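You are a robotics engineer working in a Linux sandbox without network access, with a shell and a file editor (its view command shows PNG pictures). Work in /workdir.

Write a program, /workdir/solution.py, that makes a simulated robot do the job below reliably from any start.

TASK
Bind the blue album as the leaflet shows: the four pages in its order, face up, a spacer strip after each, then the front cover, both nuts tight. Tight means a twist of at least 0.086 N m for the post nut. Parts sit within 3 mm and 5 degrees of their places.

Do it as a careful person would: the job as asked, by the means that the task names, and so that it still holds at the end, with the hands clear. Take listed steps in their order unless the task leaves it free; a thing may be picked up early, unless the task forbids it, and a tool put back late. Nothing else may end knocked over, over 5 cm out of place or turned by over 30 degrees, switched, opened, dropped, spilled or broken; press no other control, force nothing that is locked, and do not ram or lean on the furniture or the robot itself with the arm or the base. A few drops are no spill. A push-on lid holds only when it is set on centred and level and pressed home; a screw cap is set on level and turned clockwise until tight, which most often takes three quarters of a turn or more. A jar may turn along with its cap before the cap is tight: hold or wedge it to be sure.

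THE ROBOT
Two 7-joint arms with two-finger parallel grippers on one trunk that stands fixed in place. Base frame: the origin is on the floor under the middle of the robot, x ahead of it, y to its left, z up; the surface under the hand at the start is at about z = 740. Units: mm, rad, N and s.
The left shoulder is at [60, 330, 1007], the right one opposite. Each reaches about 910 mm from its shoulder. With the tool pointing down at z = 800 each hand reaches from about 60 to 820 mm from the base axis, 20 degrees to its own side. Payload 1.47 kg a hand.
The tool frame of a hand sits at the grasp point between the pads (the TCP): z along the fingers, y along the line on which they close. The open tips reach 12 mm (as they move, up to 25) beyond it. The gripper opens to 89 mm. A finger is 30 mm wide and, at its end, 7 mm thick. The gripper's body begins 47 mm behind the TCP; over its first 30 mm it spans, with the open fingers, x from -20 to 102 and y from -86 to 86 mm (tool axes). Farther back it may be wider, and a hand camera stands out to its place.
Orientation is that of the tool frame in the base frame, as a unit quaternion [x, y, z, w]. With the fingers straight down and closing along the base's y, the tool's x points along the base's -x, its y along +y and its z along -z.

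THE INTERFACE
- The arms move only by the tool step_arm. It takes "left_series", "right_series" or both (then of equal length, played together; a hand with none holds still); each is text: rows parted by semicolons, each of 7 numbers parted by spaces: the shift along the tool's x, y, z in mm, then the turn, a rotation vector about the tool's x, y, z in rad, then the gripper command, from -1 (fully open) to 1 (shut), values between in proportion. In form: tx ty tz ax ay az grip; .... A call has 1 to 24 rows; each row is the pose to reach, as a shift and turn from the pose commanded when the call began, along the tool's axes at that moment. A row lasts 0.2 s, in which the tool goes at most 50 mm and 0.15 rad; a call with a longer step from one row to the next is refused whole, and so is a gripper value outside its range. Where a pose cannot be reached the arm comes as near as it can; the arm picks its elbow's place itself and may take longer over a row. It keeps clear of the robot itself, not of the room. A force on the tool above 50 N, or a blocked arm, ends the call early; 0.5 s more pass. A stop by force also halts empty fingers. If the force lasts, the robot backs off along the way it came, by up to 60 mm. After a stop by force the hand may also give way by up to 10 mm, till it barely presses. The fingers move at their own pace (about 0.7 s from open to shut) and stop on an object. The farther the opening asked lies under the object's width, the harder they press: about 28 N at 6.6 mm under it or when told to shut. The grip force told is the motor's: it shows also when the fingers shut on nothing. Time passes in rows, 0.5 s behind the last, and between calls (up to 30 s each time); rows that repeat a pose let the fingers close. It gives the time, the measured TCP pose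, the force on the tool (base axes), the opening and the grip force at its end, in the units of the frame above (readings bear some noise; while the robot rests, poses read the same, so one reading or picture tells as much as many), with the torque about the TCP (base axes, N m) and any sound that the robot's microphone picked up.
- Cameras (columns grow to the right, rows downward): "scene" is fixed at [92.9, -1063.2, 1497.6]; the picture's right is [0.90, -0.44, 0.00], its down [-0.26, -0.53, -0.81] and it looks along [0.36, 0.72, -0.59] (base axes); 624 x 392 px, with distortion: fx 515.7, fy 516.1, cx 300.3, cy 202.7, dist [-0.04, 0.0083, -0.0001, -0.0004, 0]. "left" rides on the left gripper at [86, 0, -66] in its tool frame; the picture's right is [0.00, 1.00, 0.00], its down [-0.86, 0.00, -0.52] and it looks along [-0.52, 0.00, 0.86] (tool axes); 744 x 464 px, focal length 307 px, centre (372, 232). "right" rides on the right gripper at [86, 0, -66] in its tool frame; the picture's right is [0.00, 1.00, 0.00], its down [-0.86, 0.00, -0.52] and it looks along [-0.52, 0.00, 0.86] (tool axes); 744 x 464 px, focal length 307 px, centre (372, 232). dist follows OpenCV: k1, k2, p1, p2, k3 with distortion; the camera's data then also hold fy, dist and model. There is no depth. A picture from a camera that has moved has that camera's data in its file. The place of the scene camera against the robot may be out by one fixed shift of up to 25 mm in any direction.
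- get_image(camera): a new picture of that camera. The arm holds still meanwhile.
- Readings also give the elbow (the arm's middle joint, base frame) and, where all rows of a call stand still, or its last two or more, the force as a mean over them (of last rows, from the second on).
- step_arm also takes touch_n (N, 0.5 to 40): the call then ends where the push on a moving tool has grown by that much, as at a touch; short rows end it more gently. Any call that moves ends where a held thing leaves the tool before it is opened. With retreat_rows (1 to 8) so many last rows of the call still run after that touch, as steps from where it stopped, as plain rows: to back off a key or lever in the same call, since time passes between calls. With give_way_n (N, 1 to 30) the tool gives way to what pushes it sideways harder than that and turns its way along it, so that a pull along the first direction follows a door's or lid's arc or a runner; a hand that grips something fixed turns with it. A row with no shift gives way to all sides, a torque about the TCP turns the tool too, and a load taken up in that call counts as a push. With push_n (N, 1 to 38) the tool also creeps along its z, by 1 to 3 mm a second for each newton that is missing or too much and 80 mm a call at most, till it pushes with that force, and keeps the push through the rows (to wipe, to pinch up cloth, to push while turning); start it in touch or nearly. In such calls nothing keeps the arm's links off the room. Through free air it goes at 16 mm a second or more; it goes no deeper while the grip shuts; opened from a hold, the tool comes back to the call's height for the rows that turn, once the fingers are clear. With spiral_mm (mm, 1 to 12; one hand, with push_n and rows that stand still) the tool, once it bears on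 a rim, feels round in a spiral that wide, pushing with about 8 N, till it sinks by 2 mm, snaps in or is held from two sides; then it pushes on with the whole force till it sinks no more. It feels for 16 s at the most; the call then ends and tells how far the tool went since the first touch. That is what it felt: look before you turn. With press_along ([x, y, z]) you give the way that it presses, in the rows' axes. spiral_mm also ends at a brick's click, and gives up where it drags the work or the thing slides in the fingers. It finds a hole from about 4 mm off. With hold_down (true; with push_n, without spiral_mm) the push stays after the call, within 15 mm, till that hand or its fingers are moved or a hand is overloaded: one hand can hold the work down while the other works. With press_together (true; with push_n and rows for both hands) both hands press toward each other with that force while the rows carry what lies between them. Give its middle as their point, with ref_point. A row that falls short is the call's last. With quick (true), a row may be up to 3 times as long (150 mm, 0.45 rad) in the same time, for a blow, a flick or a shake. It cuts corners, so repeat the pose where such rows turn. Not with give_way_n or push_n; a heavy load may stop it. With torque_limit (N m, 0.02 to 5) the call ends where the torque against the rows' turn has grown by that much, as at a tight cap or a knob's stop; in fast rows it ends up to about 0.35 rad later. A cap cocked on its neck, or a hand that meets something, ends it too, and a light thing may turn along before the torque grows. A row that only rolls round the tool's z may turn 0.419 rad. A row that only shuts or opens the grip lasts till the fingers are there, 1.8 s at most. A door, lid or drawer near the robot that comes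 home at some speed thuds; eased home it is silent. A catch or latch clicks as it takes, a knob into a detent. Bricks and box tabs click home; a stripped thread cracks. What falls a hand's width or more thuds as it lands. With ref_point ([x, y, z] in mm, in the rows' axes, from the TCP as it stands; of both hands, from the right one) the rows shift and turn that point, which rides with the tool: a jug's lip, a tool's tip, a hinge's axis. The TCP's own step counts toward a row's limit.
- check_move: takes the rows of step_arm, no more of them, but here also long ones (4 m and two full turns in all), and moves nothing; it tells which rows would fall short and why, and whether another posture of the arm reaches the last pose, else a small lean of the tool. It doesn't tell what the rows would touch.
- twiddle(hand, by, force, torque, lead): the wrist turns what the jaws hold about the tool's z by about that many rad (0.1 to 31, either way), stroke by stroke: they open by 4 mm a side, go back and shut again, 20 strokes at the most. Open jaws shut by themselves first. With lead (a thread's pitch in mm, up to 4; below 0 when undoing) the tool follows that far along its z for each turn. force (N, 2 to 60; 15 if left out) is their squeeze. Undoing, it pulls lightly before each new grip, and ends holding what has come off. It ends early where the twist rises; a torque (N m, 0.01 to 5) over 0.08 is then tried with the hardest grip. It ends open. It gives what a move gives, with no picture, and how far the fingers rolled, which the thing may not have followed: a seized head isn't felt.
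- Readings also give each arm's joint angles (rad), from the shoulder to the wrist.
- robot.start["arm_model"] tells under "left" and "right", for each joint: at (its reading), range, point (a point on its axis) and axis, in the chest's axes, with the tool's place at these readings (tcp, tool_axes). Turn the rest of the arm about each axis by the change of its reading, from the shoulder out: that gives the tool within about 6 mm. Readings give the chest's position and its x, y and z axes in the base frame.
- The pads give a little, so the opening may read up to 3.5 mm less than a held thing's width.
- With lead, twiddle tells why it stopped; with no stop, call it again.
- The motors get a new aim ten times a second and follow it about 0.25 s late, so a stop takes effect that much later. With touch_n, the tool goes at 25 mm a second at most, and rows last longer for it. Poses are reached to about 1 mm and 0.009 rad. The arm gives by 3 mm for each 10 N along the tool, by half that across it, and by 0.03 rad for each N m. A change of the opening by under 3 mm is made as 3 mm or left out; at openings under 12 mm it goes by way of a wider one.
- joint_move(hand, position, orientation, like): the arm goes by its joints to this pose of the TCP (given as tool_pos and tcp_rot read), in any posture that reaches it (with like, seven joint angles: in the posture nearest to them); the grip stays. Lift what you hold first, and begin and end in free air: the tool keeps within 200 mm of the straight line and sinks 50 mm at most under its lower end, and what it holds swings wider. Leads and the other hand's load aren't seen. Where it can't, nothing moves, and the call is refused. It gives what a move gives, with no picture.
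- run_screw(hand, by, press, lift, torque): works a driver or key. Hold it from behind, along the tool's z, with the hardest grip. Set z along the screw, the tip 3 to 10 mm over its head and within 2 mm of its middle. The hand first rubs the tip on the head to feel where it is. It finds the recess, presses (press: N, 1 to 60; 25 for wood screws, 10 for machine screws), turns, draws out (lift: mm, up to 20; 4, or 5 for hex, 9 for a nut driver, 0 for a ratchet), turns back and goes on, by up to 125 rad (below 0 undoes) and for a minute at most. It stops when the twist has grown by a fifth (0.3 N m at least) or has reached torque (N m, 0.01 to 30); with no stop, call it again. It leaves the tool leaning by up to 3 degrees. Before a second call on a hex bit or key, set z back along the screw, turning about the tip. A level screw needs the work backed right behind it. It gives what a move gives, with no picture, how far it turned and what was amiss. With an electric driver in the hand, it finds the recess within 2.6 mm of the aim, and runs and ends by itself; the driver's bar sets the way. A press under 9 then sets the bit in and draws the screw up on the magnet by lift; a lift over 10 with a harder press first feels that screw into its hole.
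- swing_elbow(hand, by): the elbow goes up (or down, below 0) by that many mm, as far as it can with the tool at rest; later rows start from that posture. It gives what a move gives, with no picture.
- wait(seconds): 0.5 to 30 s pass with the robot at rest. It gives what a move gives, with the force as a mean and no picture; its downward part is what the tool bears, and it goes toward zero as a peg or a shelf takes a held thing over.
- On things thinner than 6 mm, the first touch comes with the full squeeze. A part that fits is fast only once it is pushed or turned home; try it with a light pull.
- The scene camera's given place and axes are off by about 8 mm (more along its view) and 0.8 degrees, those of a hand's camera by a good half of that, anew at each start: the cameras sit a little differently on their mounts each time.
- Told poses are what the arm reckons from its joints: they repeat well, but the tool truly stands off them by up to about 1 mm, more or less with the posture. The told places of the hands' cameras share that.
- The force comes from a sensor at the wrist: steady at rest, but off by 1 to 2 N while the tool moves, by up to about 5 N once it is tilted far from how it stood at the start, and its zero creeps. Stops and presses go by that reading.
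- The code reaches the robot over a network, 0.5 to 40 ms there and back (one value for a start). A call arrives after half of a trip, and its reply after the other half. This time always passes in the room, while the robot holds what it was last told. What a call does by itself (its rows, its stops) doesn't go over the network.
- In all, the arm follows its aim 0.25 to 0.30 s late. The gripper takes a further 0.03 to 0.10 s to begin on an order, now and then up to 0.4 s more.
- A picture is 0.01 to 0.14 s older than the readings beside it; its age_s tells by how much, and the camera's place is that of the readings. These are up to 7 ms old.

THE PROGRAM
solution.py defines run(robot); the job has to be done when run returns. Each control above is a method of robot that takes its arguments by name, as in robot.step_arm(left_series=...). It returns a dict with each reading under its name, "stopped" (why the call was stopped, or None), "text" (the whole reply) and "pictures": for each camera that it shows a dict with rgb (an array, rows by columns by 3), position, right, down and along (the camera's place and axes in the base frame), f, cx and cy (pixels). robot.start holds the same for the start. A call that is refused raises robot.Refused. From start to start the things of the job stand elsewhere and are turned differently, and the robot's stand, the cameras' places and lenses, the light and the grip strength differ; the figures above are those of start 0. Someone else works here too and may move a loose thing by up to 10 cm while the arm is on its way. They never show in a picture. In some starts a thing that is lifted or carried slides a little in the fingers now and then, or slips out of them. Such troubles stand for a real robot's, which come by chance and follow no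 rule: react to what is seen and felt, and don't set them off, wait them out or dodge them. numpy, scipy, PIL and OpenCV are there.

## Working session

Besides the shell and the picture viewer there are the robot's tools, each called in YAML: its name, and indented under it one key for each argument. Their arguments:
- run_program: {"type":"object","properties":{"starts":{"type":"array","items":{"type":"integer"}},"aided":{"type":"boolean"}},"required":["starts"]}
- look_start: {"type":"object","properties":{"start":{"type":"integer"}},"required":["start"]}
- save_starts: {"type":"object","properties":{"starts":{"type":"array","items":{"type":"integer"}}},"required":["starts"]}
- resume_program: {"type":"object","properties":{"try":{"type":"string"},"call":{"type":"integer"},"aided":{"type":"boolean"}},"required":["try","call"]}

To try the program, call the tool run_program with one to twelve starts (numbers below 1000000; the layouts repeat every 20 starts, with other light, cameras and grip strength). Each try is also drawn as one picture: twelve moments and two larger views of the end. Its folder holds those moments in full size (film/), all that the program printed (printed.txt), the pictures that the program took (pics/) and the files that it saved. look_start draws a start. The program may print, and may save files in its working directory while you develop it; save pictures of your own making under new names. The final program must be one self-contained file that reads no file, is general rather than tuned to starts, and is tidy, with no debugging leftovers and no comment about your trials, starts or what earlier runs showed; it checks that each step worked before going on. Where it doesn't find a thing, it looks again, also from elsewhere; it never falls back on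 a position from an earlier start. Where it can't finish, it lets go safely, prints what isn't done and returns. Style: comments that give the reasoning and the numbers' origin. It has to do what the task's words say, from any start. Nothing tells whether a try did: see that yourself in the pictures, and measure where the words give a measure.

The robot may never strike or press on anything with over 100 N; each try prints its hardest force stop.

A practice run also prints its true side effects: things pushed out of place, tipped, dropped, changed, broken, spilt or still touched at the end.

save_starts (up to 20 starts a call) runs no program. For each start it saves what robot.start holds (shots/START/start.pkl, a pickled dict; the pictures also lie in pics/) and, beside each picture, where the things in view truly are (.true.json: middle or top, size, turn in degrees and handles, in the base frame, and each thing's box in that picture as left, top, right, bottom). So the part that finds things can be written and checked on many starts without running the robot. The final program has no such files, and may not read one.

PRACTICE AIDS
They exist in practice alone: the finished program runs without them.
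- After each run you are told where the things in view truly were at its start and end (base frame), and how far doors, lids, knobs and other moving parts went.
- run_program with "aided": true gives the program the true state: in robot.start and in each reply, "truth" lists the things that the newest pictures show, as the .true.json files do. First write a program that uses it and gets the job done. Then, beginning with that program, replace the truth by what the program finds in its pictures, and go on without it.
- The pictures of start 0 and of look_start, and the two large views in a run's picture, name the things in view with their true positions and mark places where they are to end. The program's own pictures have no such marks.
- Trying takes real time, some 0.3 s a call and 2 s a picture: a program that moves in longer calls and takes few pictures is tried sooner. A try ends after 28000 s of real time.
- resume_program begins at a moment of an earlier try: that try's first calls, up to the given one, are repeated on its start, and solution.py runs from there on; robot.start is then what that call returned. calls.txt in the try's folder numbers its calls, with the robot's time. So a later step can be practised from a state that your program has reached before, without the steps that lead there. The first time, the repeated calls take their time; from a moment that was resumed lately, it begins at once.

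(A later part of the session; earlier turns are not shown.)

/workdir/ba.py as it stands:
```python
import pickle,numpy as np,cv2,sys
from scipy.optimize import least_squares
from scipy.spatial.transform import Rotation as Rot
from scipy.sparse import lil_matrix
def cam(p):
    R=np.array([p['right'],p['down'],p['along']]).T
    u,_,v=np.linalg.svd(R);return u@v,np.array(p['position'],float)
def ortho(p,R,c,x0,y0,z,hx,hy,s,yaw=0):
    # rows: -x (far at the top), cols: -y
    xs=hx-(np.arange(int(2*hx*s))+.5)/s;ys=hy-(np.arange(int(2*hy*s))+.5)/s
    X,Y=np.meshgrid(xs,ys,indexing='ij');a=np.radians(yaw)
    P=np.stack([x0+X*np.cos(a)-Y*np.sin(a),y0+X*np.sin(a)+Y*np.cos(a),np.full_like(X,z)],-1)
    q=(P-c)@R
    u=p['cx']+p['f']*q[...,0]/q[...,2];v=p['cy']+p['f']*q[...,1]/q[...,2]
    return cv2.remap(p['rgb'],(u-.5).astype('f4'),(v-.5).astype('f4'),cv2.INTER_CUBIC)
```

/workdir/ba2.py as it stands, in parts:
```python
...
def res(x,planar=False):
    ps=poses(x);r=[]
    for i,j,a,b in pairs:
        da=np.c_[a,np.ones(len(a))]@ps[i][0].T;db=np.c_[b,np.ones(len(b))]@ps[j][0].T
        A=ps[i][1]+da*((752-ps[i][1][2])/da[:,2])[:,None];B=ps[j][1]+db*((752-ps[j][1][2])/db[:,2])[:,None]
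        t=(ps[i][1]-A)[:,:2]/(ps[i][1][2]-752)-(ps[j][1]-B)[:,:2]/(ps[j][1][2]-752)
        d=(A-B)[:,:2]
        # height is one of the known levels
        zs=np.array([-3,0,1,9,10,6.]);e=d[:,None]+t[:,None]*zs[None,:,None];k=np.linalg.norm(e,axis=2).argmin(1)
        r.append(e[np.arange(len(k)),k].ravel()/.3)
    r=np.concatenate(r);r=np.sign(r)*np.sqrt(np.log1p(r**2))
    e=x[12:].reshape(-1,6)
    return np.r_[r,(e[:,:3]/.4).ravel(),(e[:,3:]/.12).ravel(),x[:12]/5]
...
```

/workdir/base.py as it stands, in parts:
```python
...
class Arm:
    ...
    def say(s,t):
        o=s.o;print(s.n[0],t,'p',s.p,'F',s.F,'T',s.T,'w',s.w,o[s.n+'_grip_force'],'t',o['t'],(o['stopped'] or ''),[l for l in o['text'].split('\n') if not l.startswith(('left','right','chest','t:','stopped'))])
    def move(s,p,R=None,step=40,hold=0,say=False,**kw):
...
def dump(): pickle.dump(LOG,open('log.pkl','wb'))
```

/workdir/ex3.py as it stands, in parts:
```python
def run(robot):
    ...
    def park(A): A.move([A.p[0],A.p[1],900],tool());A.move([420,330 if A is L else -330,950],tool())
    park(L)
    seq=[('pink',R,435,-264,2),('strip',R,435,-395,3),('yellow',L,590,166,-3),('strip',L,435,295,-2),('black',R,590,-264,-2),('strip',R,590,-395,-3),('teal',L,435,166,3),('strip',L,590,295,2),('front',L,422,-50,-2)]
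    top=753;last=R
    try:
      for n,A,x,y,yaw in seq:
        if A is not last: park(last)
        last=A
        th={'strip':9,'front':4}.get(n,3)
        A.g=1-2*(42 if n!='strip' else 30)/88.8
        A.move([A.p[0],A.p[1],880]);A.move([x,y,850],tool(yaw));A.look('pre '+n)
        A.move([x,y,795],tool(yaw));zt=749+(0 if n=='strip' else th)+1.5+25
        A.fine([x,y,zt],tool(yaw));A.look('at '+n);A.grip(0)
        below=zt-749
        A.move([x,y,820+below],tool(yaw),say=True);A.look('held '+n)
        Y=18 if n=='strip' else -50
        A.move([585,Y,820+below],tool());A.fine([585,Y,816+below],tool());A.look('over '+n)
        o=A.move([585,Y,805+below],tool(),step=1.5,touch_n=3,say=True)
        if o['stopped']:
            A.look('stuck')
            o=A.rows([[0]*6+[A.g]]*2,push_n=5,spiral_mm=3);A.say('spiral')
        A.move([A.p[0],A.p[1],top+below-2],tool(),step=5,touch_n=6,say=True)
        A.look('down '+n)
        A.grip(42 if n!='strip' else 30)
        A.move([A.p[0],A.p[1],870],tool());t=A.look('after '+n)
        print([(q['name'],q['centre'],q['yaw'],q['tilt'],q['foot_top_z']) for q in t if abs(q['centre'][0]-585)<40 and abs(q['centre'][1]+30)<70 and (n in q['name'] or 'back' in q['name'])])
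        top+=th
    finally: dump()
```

```bash
cd /workdir; cat > o2.py <<'E'
from ba import *
L=pickle.load(open('runs/005_start1/log.pkl','rb'))
ims=[l['pic']['rgb'] for l in L if l['tag'] in('at pink','at yellow','over strip','at front')][:4]
cv2.imwrite('v/a.png',np.vstack([np.hstack(ims[k:k+2]) for k in (0,2)])[...,::-1])
E
python3 o2.py
sed -i 's/r.append(e\[np.arange(len(k)),k\].ravel()\/.3)/r.append(e[np.arange(len(k)),k].ravel()\/.3*(.5*(feats[i][4][2]+feats[j][4][2])-752)\/(.5*(ps[i][1][2]+ps[j][1][2])-752))/' ba2.py; time python3 ba2.py | head -30
```

```text
145 17784
[ 4.87 -9.12 -4.12 -0.32 -0.72  1.08  2.46  3.52 -3.25  0.09  0.62  0.52] 45858.16591355146
[ 4.93 -9.4  -4.13 -0.41 -0.77  1.07  2.36  3.44 -3.18  0.12  0.61  0.53] 43910.502665527005
[[-0.14  0.26  0.39  0.03  0.06  0.06]
 [-0.16  0.06 -0.18 -0.    0.05  0.  ]
 [-0.05 -0.01 -0.   -0.03  0.05 -0.03]
 [-0.16 -0.43 -0.17 -0.04  0.02 -0.02]
 [-0.09 -0.38 -0.19 -0.06  0.02 -0.03]
 [-0.23  0.03 -0.02 -0.    0.08  0.01]
 [-0.07 -0.07  0.17 -0.07  0.09 -0.05]
 [ 0.44  0.08 -0.29  0.01 -0.03  0.01]
 [ 0.51  0.11  0.04  0.06 -0.19 -0.05]
 [ 0.15  0.09 -0.01  0.06 -0.08  0.03]
 [-0.09  0.3   0.16  0.01 -0.04  0.  ]
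 [-0.06 -0.09  0.07  0.04 -0.04  0.07]
 [-0.   -0.   -0.    0.    0.    0.  ]
 [-0.2  -0.27  0.08 -0.06  0.02 -0.01]
 [-0.04  0.14  0.13  0.05  0.01 -0.02]
 [ 0.01  0.05  0.09  0.03  0.04 -0.01]
 [ 0.39 -0.11  0.06 -0.06  0.03 -0.  ]
 [ 0.51  0.16  0.15 -0.08 -0.03  0.02]
 [-0.02 -0.02  0.05  0.01 -0.1  -0.01]
 [-0.05  0.08 -0.14  0.09 -0.02  0.06]
 [-0.28 -0.06 -0.27  0.04  0.03 -0.04]
 [-0.3   0.06 -0.16 -0.02  0.01  0.01]]
real	1m14.655s
user	1m39.410s
sys	0m5.577s
```

View /workdir/v/a.png

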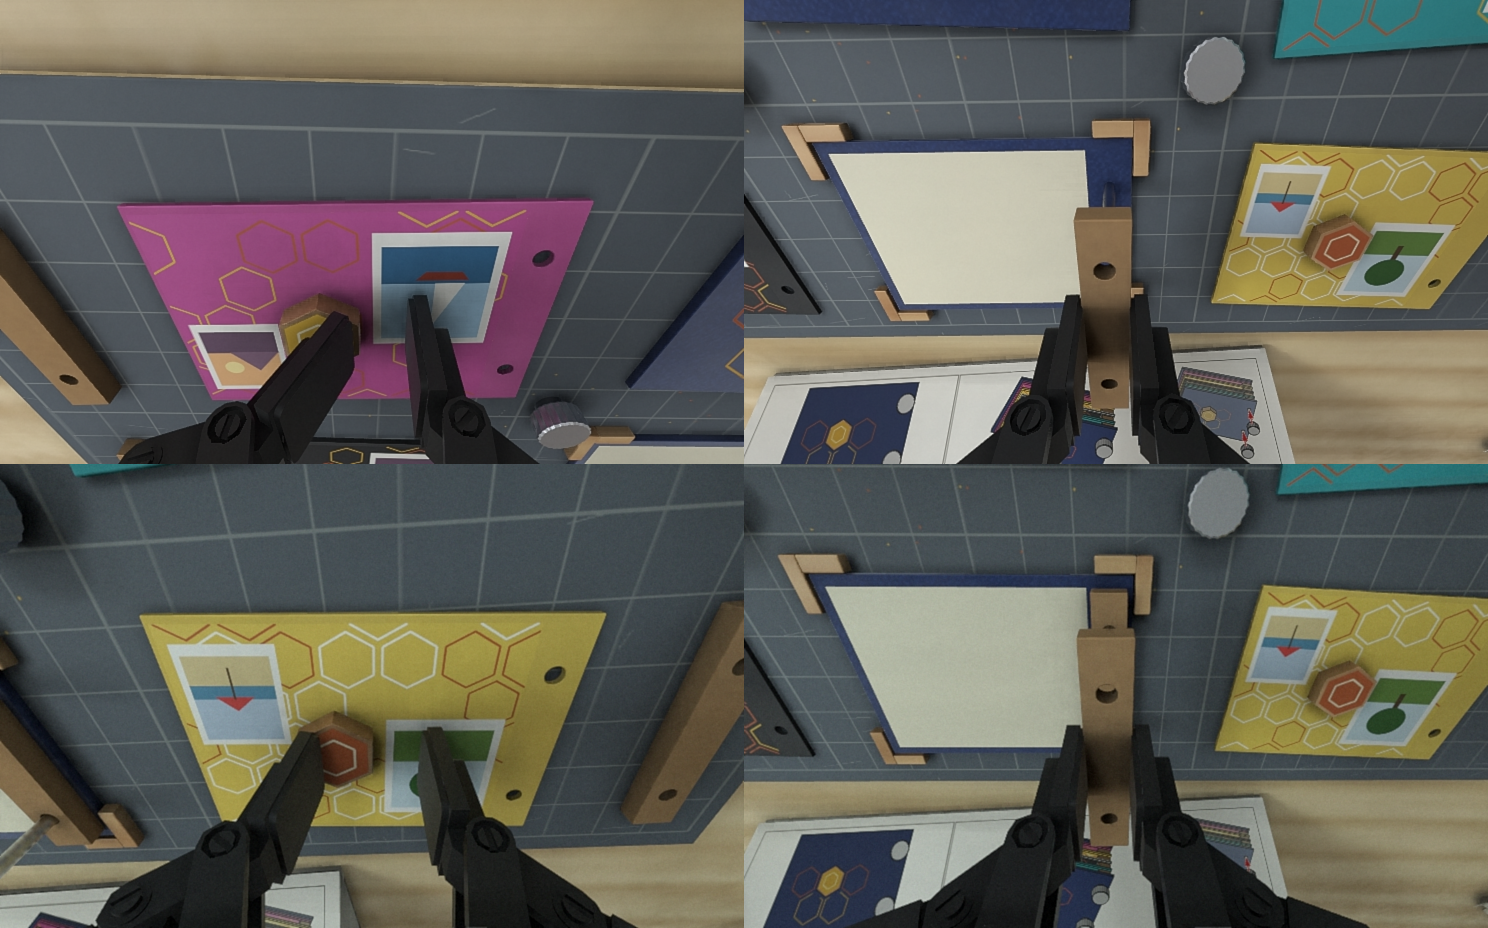

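```bash
cd /workdir; cat > o3.py <<'E'
from ba import *
L=pickle.load(open('runs/004_start1/log.pkl','rb'));ps=pickle.load(open('poses1.pkl','rb'))
ims=[];S=5.4
for i,x,y,z,yaw in ((8,435,-264,752,2),(10,590,-264,752,-2),(19,435,166,752,3),(21,590,166,752,-3),(6,422,-50,753,-2),(6,422,-50,762,-2)):
    o=ortho(L[i]['pic'],*ps[i],x,y,z,60,85,S,yaw).copy()
    for X in range(-50,51,10):
      for Y in range(-80,81,10): cv2.circle(o,(int((85-Y)*S),int((60-X)*S)),2 if X and Y else 3,(255,0,0) if X and Y else (0,255,0),-1)
    ims.append(o)
cv2.imwrite('v/a.png',np.vstack([np.hstack(ims[k:k+2]) for k in (0,2,4)])[...,::-1])
E
python3 o3.py
```

```text
(no output)
```

View /workdir/v/a.png

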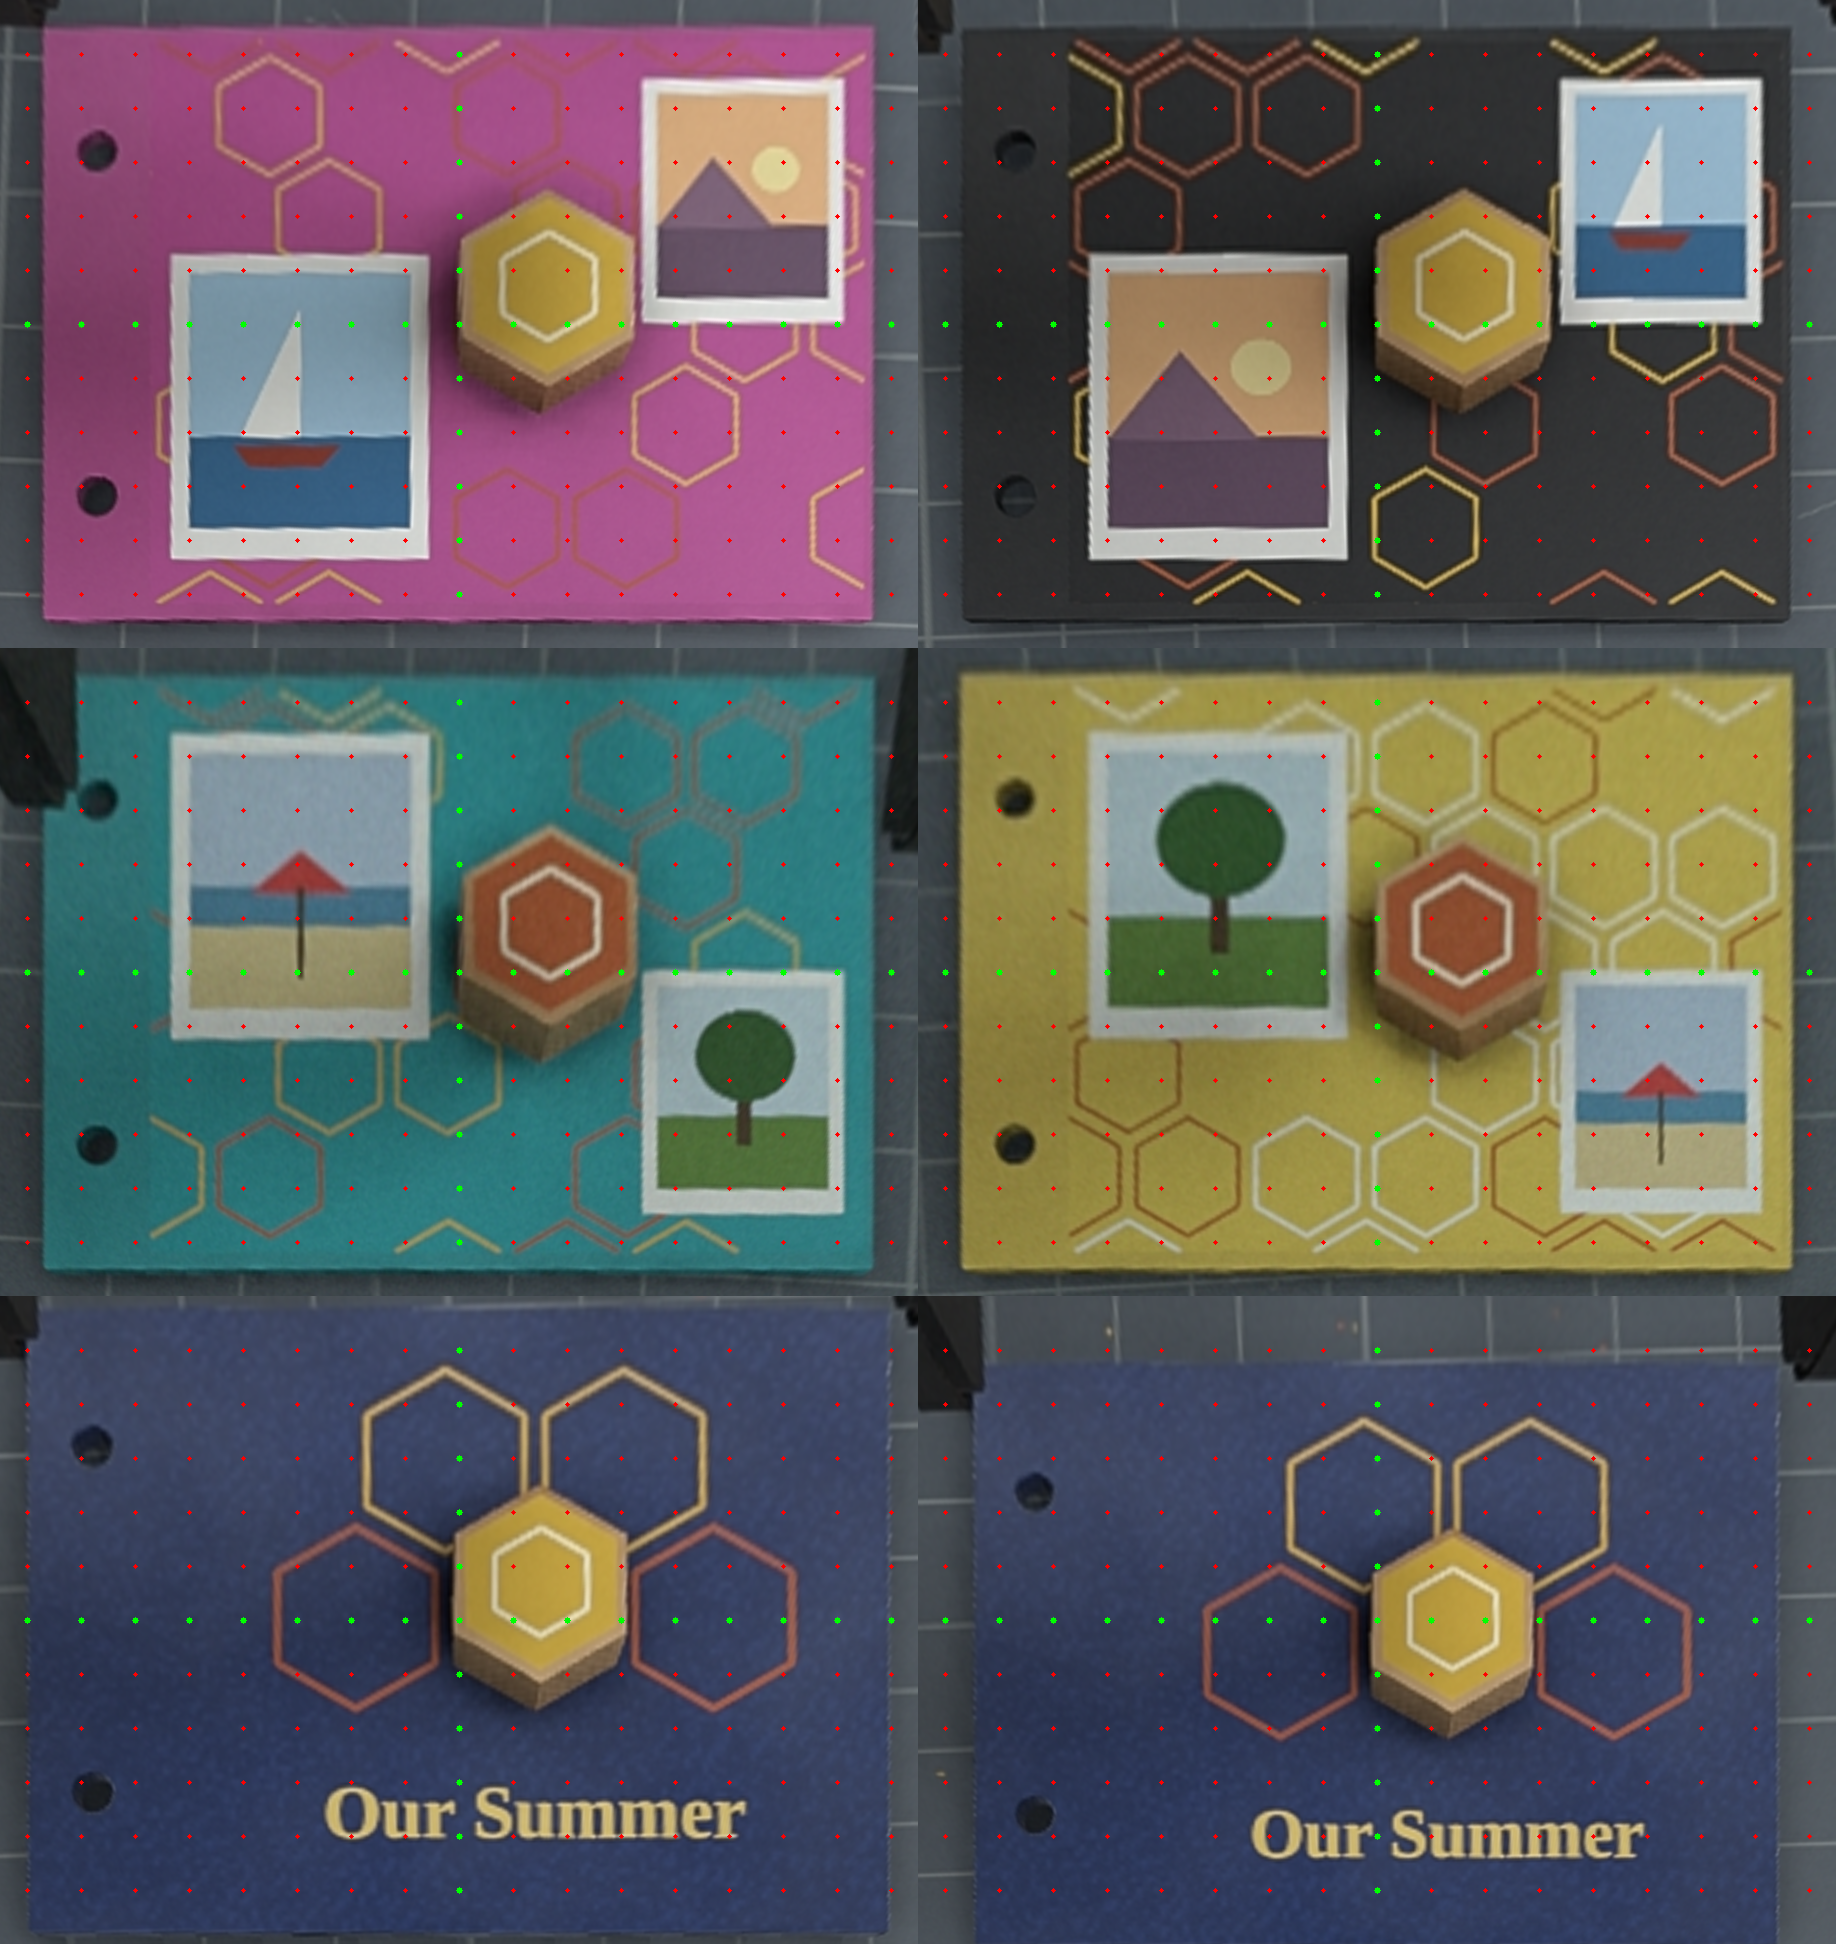

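```bash
cd /workdir; python3 - <<'E'
s=open('ex3.py').read()
s=s.replace("        A.g=1-2*","        b={'strip':0,'front':-14}.get(n,-15);x-=b*np.sin(np.radians(yaw));y+=b*np.cos(np.radians(yaw))\n        A.g=1-2*")
s=s.replace("Y=18 if n=='strip' else -50","Y=18 if n=='strip' else -64")
s=s.replace("    finally: dump()","""      park(L)
      o=robot.check_move(right_series='0 0 0 0 0 -1.5 0; 0 -600 0 0 0 0 0; 0 0 0 0 0 0 0');print(o)
      o=robot.check_move(right_series='0 0 0 0 0 1.5 0');print(o)
    finally: dump()""")
open('ex3.py','w').write(s)
s=open('base.py').read()
s=s.replace("(o['stopped'] or '')","(o['stopped'] or '')[:90]").replace("'t:','stopped'","'t:','stop'")
open('base.py','w').write(s)
E
cat base.py ex3.py > solution.py
```

```text
(no output)
```

run_program:
  starts: [1]
  aided: true

```text
start 1: the program ran to its end; ended at 215 s after 218 calls; force stops 0; side effects: none; picture: runs/006_start1/film.png
truly, at the start (base frame, mm): pink page middle [435.0, -264.0, 755.0], turned -88.0 degrees; spacer strip middle [435.0, -395.0, 753.0], turned -87.0 degrees; yellow page middle [590.0, 166.0, 755.0], turned -93.0 degrees; spacer strip middle [435.0, 295.0, 753.0], turned -92.0 degrees; black page middle [590.0, -264.0, 755.0], turned -92.0 degrees; spacer strip middle [590.0, -395.0, 753.0], turned -93.0 degrees; teal page middle [435.0, 166.0, 755.0], turned -87.0 degrees; spacer strip middle [590.0, 295.0, 753.0], turned -88.0 degrees; front cover middle [422.0, -50.0, 755.0], turned -92.0 degrees; post nut middle [498.0, -163.0, 757.0], turned -90.0 degrees; post nut middle [498.0, 63.0, 757.0], turned -90.0 degrees; grey project board middle [510.0, -50.0, 747.0], turned -90.0 degrees; back cover middle [585.0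, -50.0, 781.0], turned -90.0 degrees
truly, at the end (base frame, mm): pink page middle [585.0, -50.0, 759.0], turned -90.0 degrees; spacer strip middle [585.0, 17.0, 760.0], turned -90.0 degrees; yellow page middle [586.0, -50.0, 770.0], turned -90.0 degrees; spacer strip middle [586.0, 17.0, 772.0], turned -90.0 degrees; black page middle [585.0, -50.0, 782.0], turned -90.0 degrees; spacer strip middle [585.0, 17.0, 784.0], turned -90.0 degrees; teal page middle [586.0, -62.0, 794.0], turned -90.0 degrees; spacer strip middle [585.0, 18.0, 795.0], turned -90.0 degrees; front cover middle [577.0, -46.0, 812.0], turned -90.0 degrees; post nut middle [498.0, -163.0, 757.0], turned -90.0 degrees; post nut middle [498.0, 63.0, 757.0], turned -90.0 degrees; grey project board middle [510.0, -50.0, 747.0], turned -90.0 degrees; back cover middle [585.0, -50.0, 781.0], turned -90.0 degrees
, 491.0, 748.0], [872.0, 416.0, 748.0], [931.0, 497.0, 755.0], [679.0, 617.0, 785.0]], 'top_z': 811.0, 'own_corners': [[679.0, 617.0, 785.0], [717.0, 480.0, 740.0], [872.0, 416.0, 748.0], [931.0, 497.0, 755.0]], 'lies_open': 0.23}], 'pictures': {}}
{'stopped': None, 'text': 'every row is in reach', 'every row is in reach': '', 'truth': [{'name': 'pink page', 'centre': [585.0, -50.0, 759.0], 'size': [154.0, 110.0, 12.0], 'yaw': -90.0, 'tilt': 0, 'foot_top_z': [753.0, 765.0]}, {'name': 'spacer strip', 'centre': [585.0, 17.0, 760.0], 'size': [18.0, 104.0, 9.0], 'yaw': -90.0, 'tilt': 0, 'foot_top_z': [756.0, 765.0]}, {'name': 'yellow page', 'centre': [586.0, -50.0, 770.0], 'size': [154.0, 110.0, 12.0], 'yaw': -90.0, 'tilt': 0, 'foot_top_z': [764.0, 776.0]}, {'name': 'spacer strip', 'centre': [586.0, 17.0, 772.0], 'size': [18.0, 104.0, 9.0], 'yaw': -90.0, 'tilt': 0, 'foot_top_z': [768.0, 777.0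]}, {'name': 'black page', 'centre': [585.0, -50.0, 782.0], 'size': [154.0, 110.0, 12.0], 'yaw': -90.0, 'tilt': 0, 'foot_top_z': [776.0, 788.0]}, {'name': 'spacer strip', 'centre': [585.0, 17.0, 784.0], 'size': [18.0, 104.0, 9.0], 'yaw': -90.0, 'tilt': 0, 'foot_top_z': [779.0, 788.0]}, {'name': 'teal page', 'centre': [586.0, -62.0, 794.0], 'size': [154.0, 110.0, 12.0], 'yaw': -90.0, 'tilt': 0, 'foot_top_z': [788.0, 800.0]}, {'name': 'spacer strip', 'centre': [585.0, 18.0, 795.0], 'size': [18.0, 104.0, 9.0], 'yaw': -90.0, 'tilt': 6, 'foot_top_z': [790.0, 801.0]}, {'name': 'front cover', 'centre': [577.0, -46.0, 812.0], 'size': [160.0, 116.0, 13.0], 'yaw': -90.0, 'tilt': 7, 'foot_top_z': [796.0, 828.0]}, {'name': 'post nut', 'centre': [498.0, -163.0, 757.0], 'size': [24.0, 23.0, 16.0], 'yaw': -90.0, 'tilt': 0, 'foot_top_z': [749.0, 765.0]}, {'name': 'post nut', 'centre': [498.0, 63.0, 757.0], 'size': [24.0, 23.0, 16.0], 'yaw': -90.0, 'tilt': 0, 'foot_top_z': [749.0, 765.0]}, {'name': 'grey project board', 'centre': [510.0, -50.0, 747.0], 'size': [780.0, 330.0, 15.0], 'yaw': -90.0, 'tilt': 0, 'foot_top_z': [740.0, 755.0]}, {'name': 'back cover', 'centre': [585.0, -50.0, 781.0], 'size': [160.0, 116.0, 64.0], 'yaw': -90.0, 'tilt': 0, 'foot_top_z': [749.0, 813.0]}, {'name': 'napkin', 'centre': [780.0, 511.0, 767.0], 'corners': [[656.0, 491.0, 748.0], [872.0, 416.0, 748.0], [931.0, 497.0, 755.0], [679.0, 617.0, 785.0]], 'top_z': 811.0, 'own_corners': [[679.0, 617.0, 785.0], [717.0, 480.0, 740.0], [872.0, 416.0, 748.0], [931.0, 497.0, 755.0]], 'lies_open': 0.23}], 'pictures': {}}
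```

```bash
cd /workdir; cut -c1-200 runs/006_start1/printed.txt | grep -v grip | head -26; tail -4 runs/006_start1/calls.txt
```

```text
r to [ 435.5 -279.   849.5] p [ 435.3 -278.7  849.3] F [-0.2 -0.2 -0.5] T [ 0.02 -0.04  0.  ] w 29.9 27.7 t 13.2  []
r to [585.  -64.  834.5] p [585.  -64.1 835. ] F [ 0.1 -0.4 -0.3] T [0.05 0.   0.  ] w 29.9 27.9 t 23.7  []
r to [585.  -64.1 780.5] p [585.  -63.9 782.8] F [ 0.   0.1 -0.1] T [-0.02 -0.02 -0.01] w 29.9 27.9 t 26.8 stopped in row 11 (right hand): the force on the tool changed by as much as was asked; the []
[('pink page', [585.0, -49.0, 759.0], -90.0, 0, [753.0, 765.0]), ('back cover', [585.0, -50.0, 781.0], -90.0, 0, [749.0, 813.0])]
r to [ 435.  -395.   846.5] p [ 434.2 -394.8  846.3] F [ 0.2 -0.2 -0.3] T [ 0.03  0.04 -0.01] w 18.0 27.8 t 36.8  []
r to [585.   18.  831.5] p [585.   18.2 831.8] F [ 0.1 -0.1  0. ] T [0.02 0.01 0.  ] w 18.0 28.0 t 43.0  []
r to [585.   18.2 780.5] p [584.7  18.6 782.7] F [-0.1 -0.2  3.3] T [-0.01  0.1   0.03] w 18.0 27.7 t 45.7  []
[('spacer strip', [585.0, 17.0, 760.0], -90.0, 0, [756.0, 765.0]), ('back cover', [585.0, -50.0, 781.0], -90.0, 0, [749.0, 813.0])]
l to [589.2 151.  849.5] p [589.3 151.7 850.2] F [ 0.1  0.  -0.8] T [-0.03  0.02 -0.01] w 29.9 28.1 t 58.2  []
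l to [585.  -64.  834.5] p [584.7 -64.2 834. ] F [-0.1  0.1 -0.6] T [-0.02  0.01 -0.01] w 29.9 28.4 t 66.9  []
l to [584.7 -64.2 792.5] p [584.4 -64.5 794.5] F [-0.9  1.2  3.6] T [ 0.11  0.13 -0.01] w 29.9 27.1 t 69.3  []
[('yellow page', [585.0, -48.0, 771.0], -90.0, 0, [765.0, 777.0]), ('back cover', [585.0, -50.0, 781.0], -90.0, 0, [749.0, 813.0])]
l to [435.  295.  846.5] p [435.5 293.5 847.4] F [ 0.   0.3 -0.2] T [-0.07  0.01 -0.01] w 18.0 28.2 t 82.0  []
l to [585.   18.  831.5] p [584.8  17.5 831.5] F [ 0.   0.2 -0.4] T [-0.04  0.02  0.  ] w 18.0 28.3 t 90.3  []
l to [584.8  17.5 792.5] p [585.3  17.2 794.1] F [-0.1  0.8  2.8] T [0.04 0.16 0.01] w 18.0 28.2 t 92.4  []
[('spacer strip', [585.0, 17.0, 760.0], -90.0, 0, [756.0, 765.0]), ('spacer strip', [586.0, 17.0, 772.0], -90.0, 0, [768.0, 777.0]), ('back cover', [585.0, -50.0, 781.0], -90.0, 0, [749.0, 813.0])]
r to [ 589.5 -279.   849.5] p [ 588.8 -278.5  849.6] F [ 0.2  0.  -0.3] T [-0.02  0.03  0.01] w 29.9 28.4 t 108.1  []
r to [585.  -64.  834.5] p [585.2 -64.1 834.6] F [ 0.2 -0.3 -0.5] T [0.03 0.02 0.  ] w 29.9 27.4 t 115.1  []
r to [585.2 -64.1 804.5] p [585.4 -63.6 806.5] F [-0.3 -0.8  3.3] T [0.06 0.14 0.04] w 29.9 28.2 t 117.1  []
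[('black page', [585.0, -49.0, 782.0], -90.0, 0, [776.0, 789.0]), ('back cover', [585.0, -50.0, 781.0], -90.0, 0, [749.0, 813.0])]
r to [ 590.  -395.   846.5] p [ 589.9 -395.4  846.1] F [ 0.2 -0.1 -0.4] T [0.01 0.03 0.  ] w 18.0 27.9 t 127.9  []
r to [585.   18.  831.5] p [585.1  18.1 830.6] F [ 0.3 -0.6 -0.3] T [0.09 0.02 0.  ] w 18.0 27.2 t 136.7  []
r to [585.1  18.1 804.5] p [584.5  18.8 805.9] F [0.5 0.  1.6] T [-0.01 -0.06 -0.03] w 18.0 28.0 t 138.4  []
[('spacer strip', [585.0, 17.0, 760.0], -90.0, 0, [756.0, 765.0]), ('spacer strip', [586.0, 17.0, 772.0], -90.0, 0, [768.0, 777.0]), ('spacer strip', [585.0, 17.0, 784.0], -90.0, 0, [780.0, 789.0]), (
l to [435.8 151.  849.5] p [435.  150.6 848.9] F [ 0.3  0.1 -0.7] T [-0.02  0.06  0.  ] w 29.9 28.1 t 153.9  []
l to [585.  -64.  834.5] p [582.7 -56.3 846.2] F [ 0.   0.5 -0.6] T [-0.08  0.01 -0.01] w 29.9 27.8 t 161.1  []
215 212.5 s step_arm
216 215.4 s step_arm
217 215.4 s check_move
218 215.4 s check_move
```

```bash
cd /workdir; cut -c1-330 runs/006_start1/printed.txt | tail -n +38 | head -24; grep -n "" runs/006_start1/calls.txt | sed -n 140,165p | cut -d: -f2 | tr '\n' ';'; cat > o2.py <<'E'
from ba import *
L=pickle.load(open('runs/006_start1/log.pkl','rb'))
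ims=[l['pic']['rgb'] for l in L if l['tag'] in('held teal','over teal','down teal','after teal','over black','after black')][:6]
cv2.imwrite('v/a.png',np.vstack([np.hstack(ims[k:k+2]) for k in (0,2,4)])[...,::-1])
for l in L:
    if 'teal' in l['tag']: print(l['tag'],l['p'],l['q'],[t for t in l['truth'] if 'teal' in t['name']])
E
python3 o2.py
```

```text
l to [435.8 151.  849.5] p [435.  150.6 848.9] F [ 0.3  0.1 -0.7] T [-0.02  0.06  0.  ] w 29.9 28.1 t 153.9  []
l to [585.  -64.  834.5] p [582.7 -56.3 846.2] F [ 0.   0.5 -0.6] T [-0.08  0.01 -0.01] w 29.9 27.8 t 161.1  []
l to [582.7 -56.3 816.5] p [582.1 -56.6 841.2] F [-0.2  0.3 -0.7] T [-0.05  0.    0.01] w 29.9 28.4 t 162.3 stopped in row 3 (left hand): the force on the tool changed by as much as was asked; the c []
l grip p [582.4 -56.  841.3] F [ 0.   0.5 -0.3] T [-0.08  0.02  0.  ] w 42.0 0.0 t 163.3  []
[('teal page', [582.0, -41.0, 805.0], -90.0, 15, [779.0, 830.0]), ('back cover', [585.0, -50.0, 781.0], -90.0, 0, [749.0, 813.0])]
l grip p [590.9 295.8 775.7] F [-0.1  0.3  0.1] T [-0.04  0.   -0.01] w 18.0 27.2 t 170.6  []
l to [590.  295.  846.5] p [589.  295.  846.1] F [-0.1  0.4 -0.8] T [-0.05  0.   -0.01] w 18.0 28.0 t 171.5  []
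l to [585.   18.  831.5] p [584.9  17.5 844.1] F [-0.3 -0.2  2.7] T [-0.06  0.03  0.  ] w 18.0 27.6 t 179.3 stopped in row 3 (left hand): the force on the tool changed by as much as was asked; the c []
l spiral p [585.1  18.3 832. ] F [-0.2  0.3  0.4] T [-0.02 -0.04  0.  ] w 18.0 28.1 t 190.4 stopped in row 2 (left hand): it sank and bears again, or is held from two sides; the comm ['the left tool went since the first touch: [0.4, 0.8, -12.2]']
l to [585.1  18.3 816.5] p [585.3  18.3 831.9] F [-0.2  0.2 -0.5] T [-0.04 -0.04  0.01] w 18.0 28.3 t 191.4 stopped in row 3 (left hand): the force on the tool changed by as much as was asked; the c []
l grip p [585.   17.1 831.6] F [ 0.   0.3 -0.1] T [-0.06  0.    0.01] w 29.9 0.0 t 193.1  []
[('spacer strip', [585.0, 17.0, 760.0], -90.0, 0, [756.0, 765.0]), ('spacer strip', [586.0, 17.0, 772.0], -90.0, 0, [768.0, 777.0]), ('spacer strip', [585.0, 17.0, 784.0], -90.0, 0, [779.0, 788.0]), ('spacer strip', [585.0, 18.0, 796.0], -90.0, 5, [790.0, 801.0]), ('back cover', [585.0, -50.0, 781.0], -90.0, 0, [749.0, 813.0])]
l grip p [421.8 -64.  780. ] F [-0.3  0.8  0.4] T [0.02 0.04 0.  ] w 29.9 28.2 t 200.8  []
l to [421.5 -64.  850.5] p [420.8 -64.1 851.1] F [-0.2  0.2 -0.2] T [-0.04 -0.02  0.  ] w 29.9 28.0 t 201.9  []
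l to [585.  -64.  835.5] p [577.1 -59.8 845.2] F [-0.2  0.5 -0.6] T [-0.09 -0.02  0.  ] w 29.9 28.1 t 208.6  []
l to [577.1 -59.8 829.5] p [577.2 -60.6 839.7] F [-0.2 -0.2 -0.5] T [ 0.01 -0.01  0.  ] w 29.9 27.8 t 210.1 stopped in row 4 (left hand): the force on the tool changed by as much as was asked; the c []
l grip p [577.5 -60.4 840.1] F [ 0.1  0.6 -0.4] T [-0.08  0.02 -0.01] w 42.0 0.1 t 211.0  []
[('front cover', [577.0, -46.0, 812.0], -90.0, 7, [796.0, 828.0]), ('back cover', [585.0, -50.0, 781.0], -90.0, 0, [749.0, 813.0])]
{'stopped': None, 'text': 'right hand would fall short: row 1, 2, 3 (row 1: joint 2, 7 at its end (1 is at the shoulder); short by 1.0 mm and 0.419 rad; another posture of the arm reaches the last pose)', 'right hand would fall short': 'row 1, 2, 3 (row 1: joint 2, 7 at its end (1 is at the shoulder); short by 1.0 mm and 0.419 r
{'stopped': None, 'text': 'every row is in reach', 'every row is in reach': '', 'truth': [{'name': 'pink page', 'centre': [585.0, -50.0, 759.0], 'size': [154.0, 110.0, 12.0], 'yaw': -90.0, 'tilt': 0, 'foot_top_z': [753.0, 765.0]}, {'name': 'spacer strip', 'centre': [585.0, 17.0, 760.0], 'size': [18.0, 104.0, 9.0], 'yaw': -90.0, 
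140 140.3 s get_image;141 141.1 s step_arm;142 143.6 s step_arm;143 144.6 s step_arm;144 146.1 s step_arm;145 146.1 s get_image;146 147.0 s step_arm;147 148.2 s step_arm;148 149.1 s step_arm;149 150.0 s step_arm;150 150.9 s step_arm;151 151.8 s step_arm;152 151.9 s get_image;153 153.0 s step_arm;154 153.9 s step_arm;155 153.9 s get_image;156 155.9 s step_arm;157 156.7 s step_arm;158 157.4 s step_arm;159 158.1 s step_arm;160 158.8 s step_arm;161 159.6 s step_arm;162 159.6 s get_image;163 161.1 s step_arm;164 162.3 s step_arm;165 162.3 s get_image;pre teal [436.9 151.2 850.2] [2.053, -0.421, -1.581, 2.374, -0.579, 0.848, -2.211] [{'name': 'teal page', 'centre': [435.0, 166.0, 755.0], 'size': [154.0, 110.0, 12.0], 'yaw': -87.0, 'tilt': 0, 'foot_top_z': [749.0, 761.0]}]
at teal [434.9 151.1 778.5] [2.368, -0.503, -1.967, 2.4, -0.766, 0.684, -2.096] [{'name': 'teal page', 'centre': [435.0, 166.0, 755.0], 'size': [154.0, 110.0, 12.0], 'yaw': -87.0, 'tilt': 0, 'foot_top_z': [749.0, 761.0]}]
held teal [435.  150.6 848.9] [2.051, -0.396, -1.583, 2.381, -0.553, 0.836, -2.229] [{'name': 'teal page', 'centre': [435.0, 166.0, 826.0], 'size': [154.0, 110.0, 12.0], 'yaw': -87.0, 'tilt': 1, 'foot_top_z': [819.0, 833.0]}]
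over teal [580.8 -54.8 850. ] [3.063, -1.349, -1.611, 1.251, -1.347, 1.606, -1.963] [{'name': 'teal page', 'centre': [581.0, -40.0, 827.0], 'size': [154.0, 110.0, 12.0], 'yaw': -90.0, 'tilt': 1, 'foot_top_z': [820.0, 834.0]}]
down teal [582.1 -56.6 841.2] [3.063, -1.407, -1.56, 1.253, -1.415, 1.628, -1.958] [{'name': 'teal page', 'centre': [582.0, -42.0, 819.0], 'size': [154.0, 110.0, 12.0], 'yaw': -90.0, 'tilt': 2, 'foot_top_z': [810.0, 827.0]}]
after teal [583.4 -54.9 851.4] [3.063, -1.342, -1.62, 1.246, -1.337, 1.595, -1.972] [{'name': 'teal page', 'centre': [582.0, -41.0, 805.0], 'size': [154.0, 110.0, 12.0], 'yaw': -90.0, 'tilt': 15, 'foot_top_z': [779.0, 830.0]}]
```

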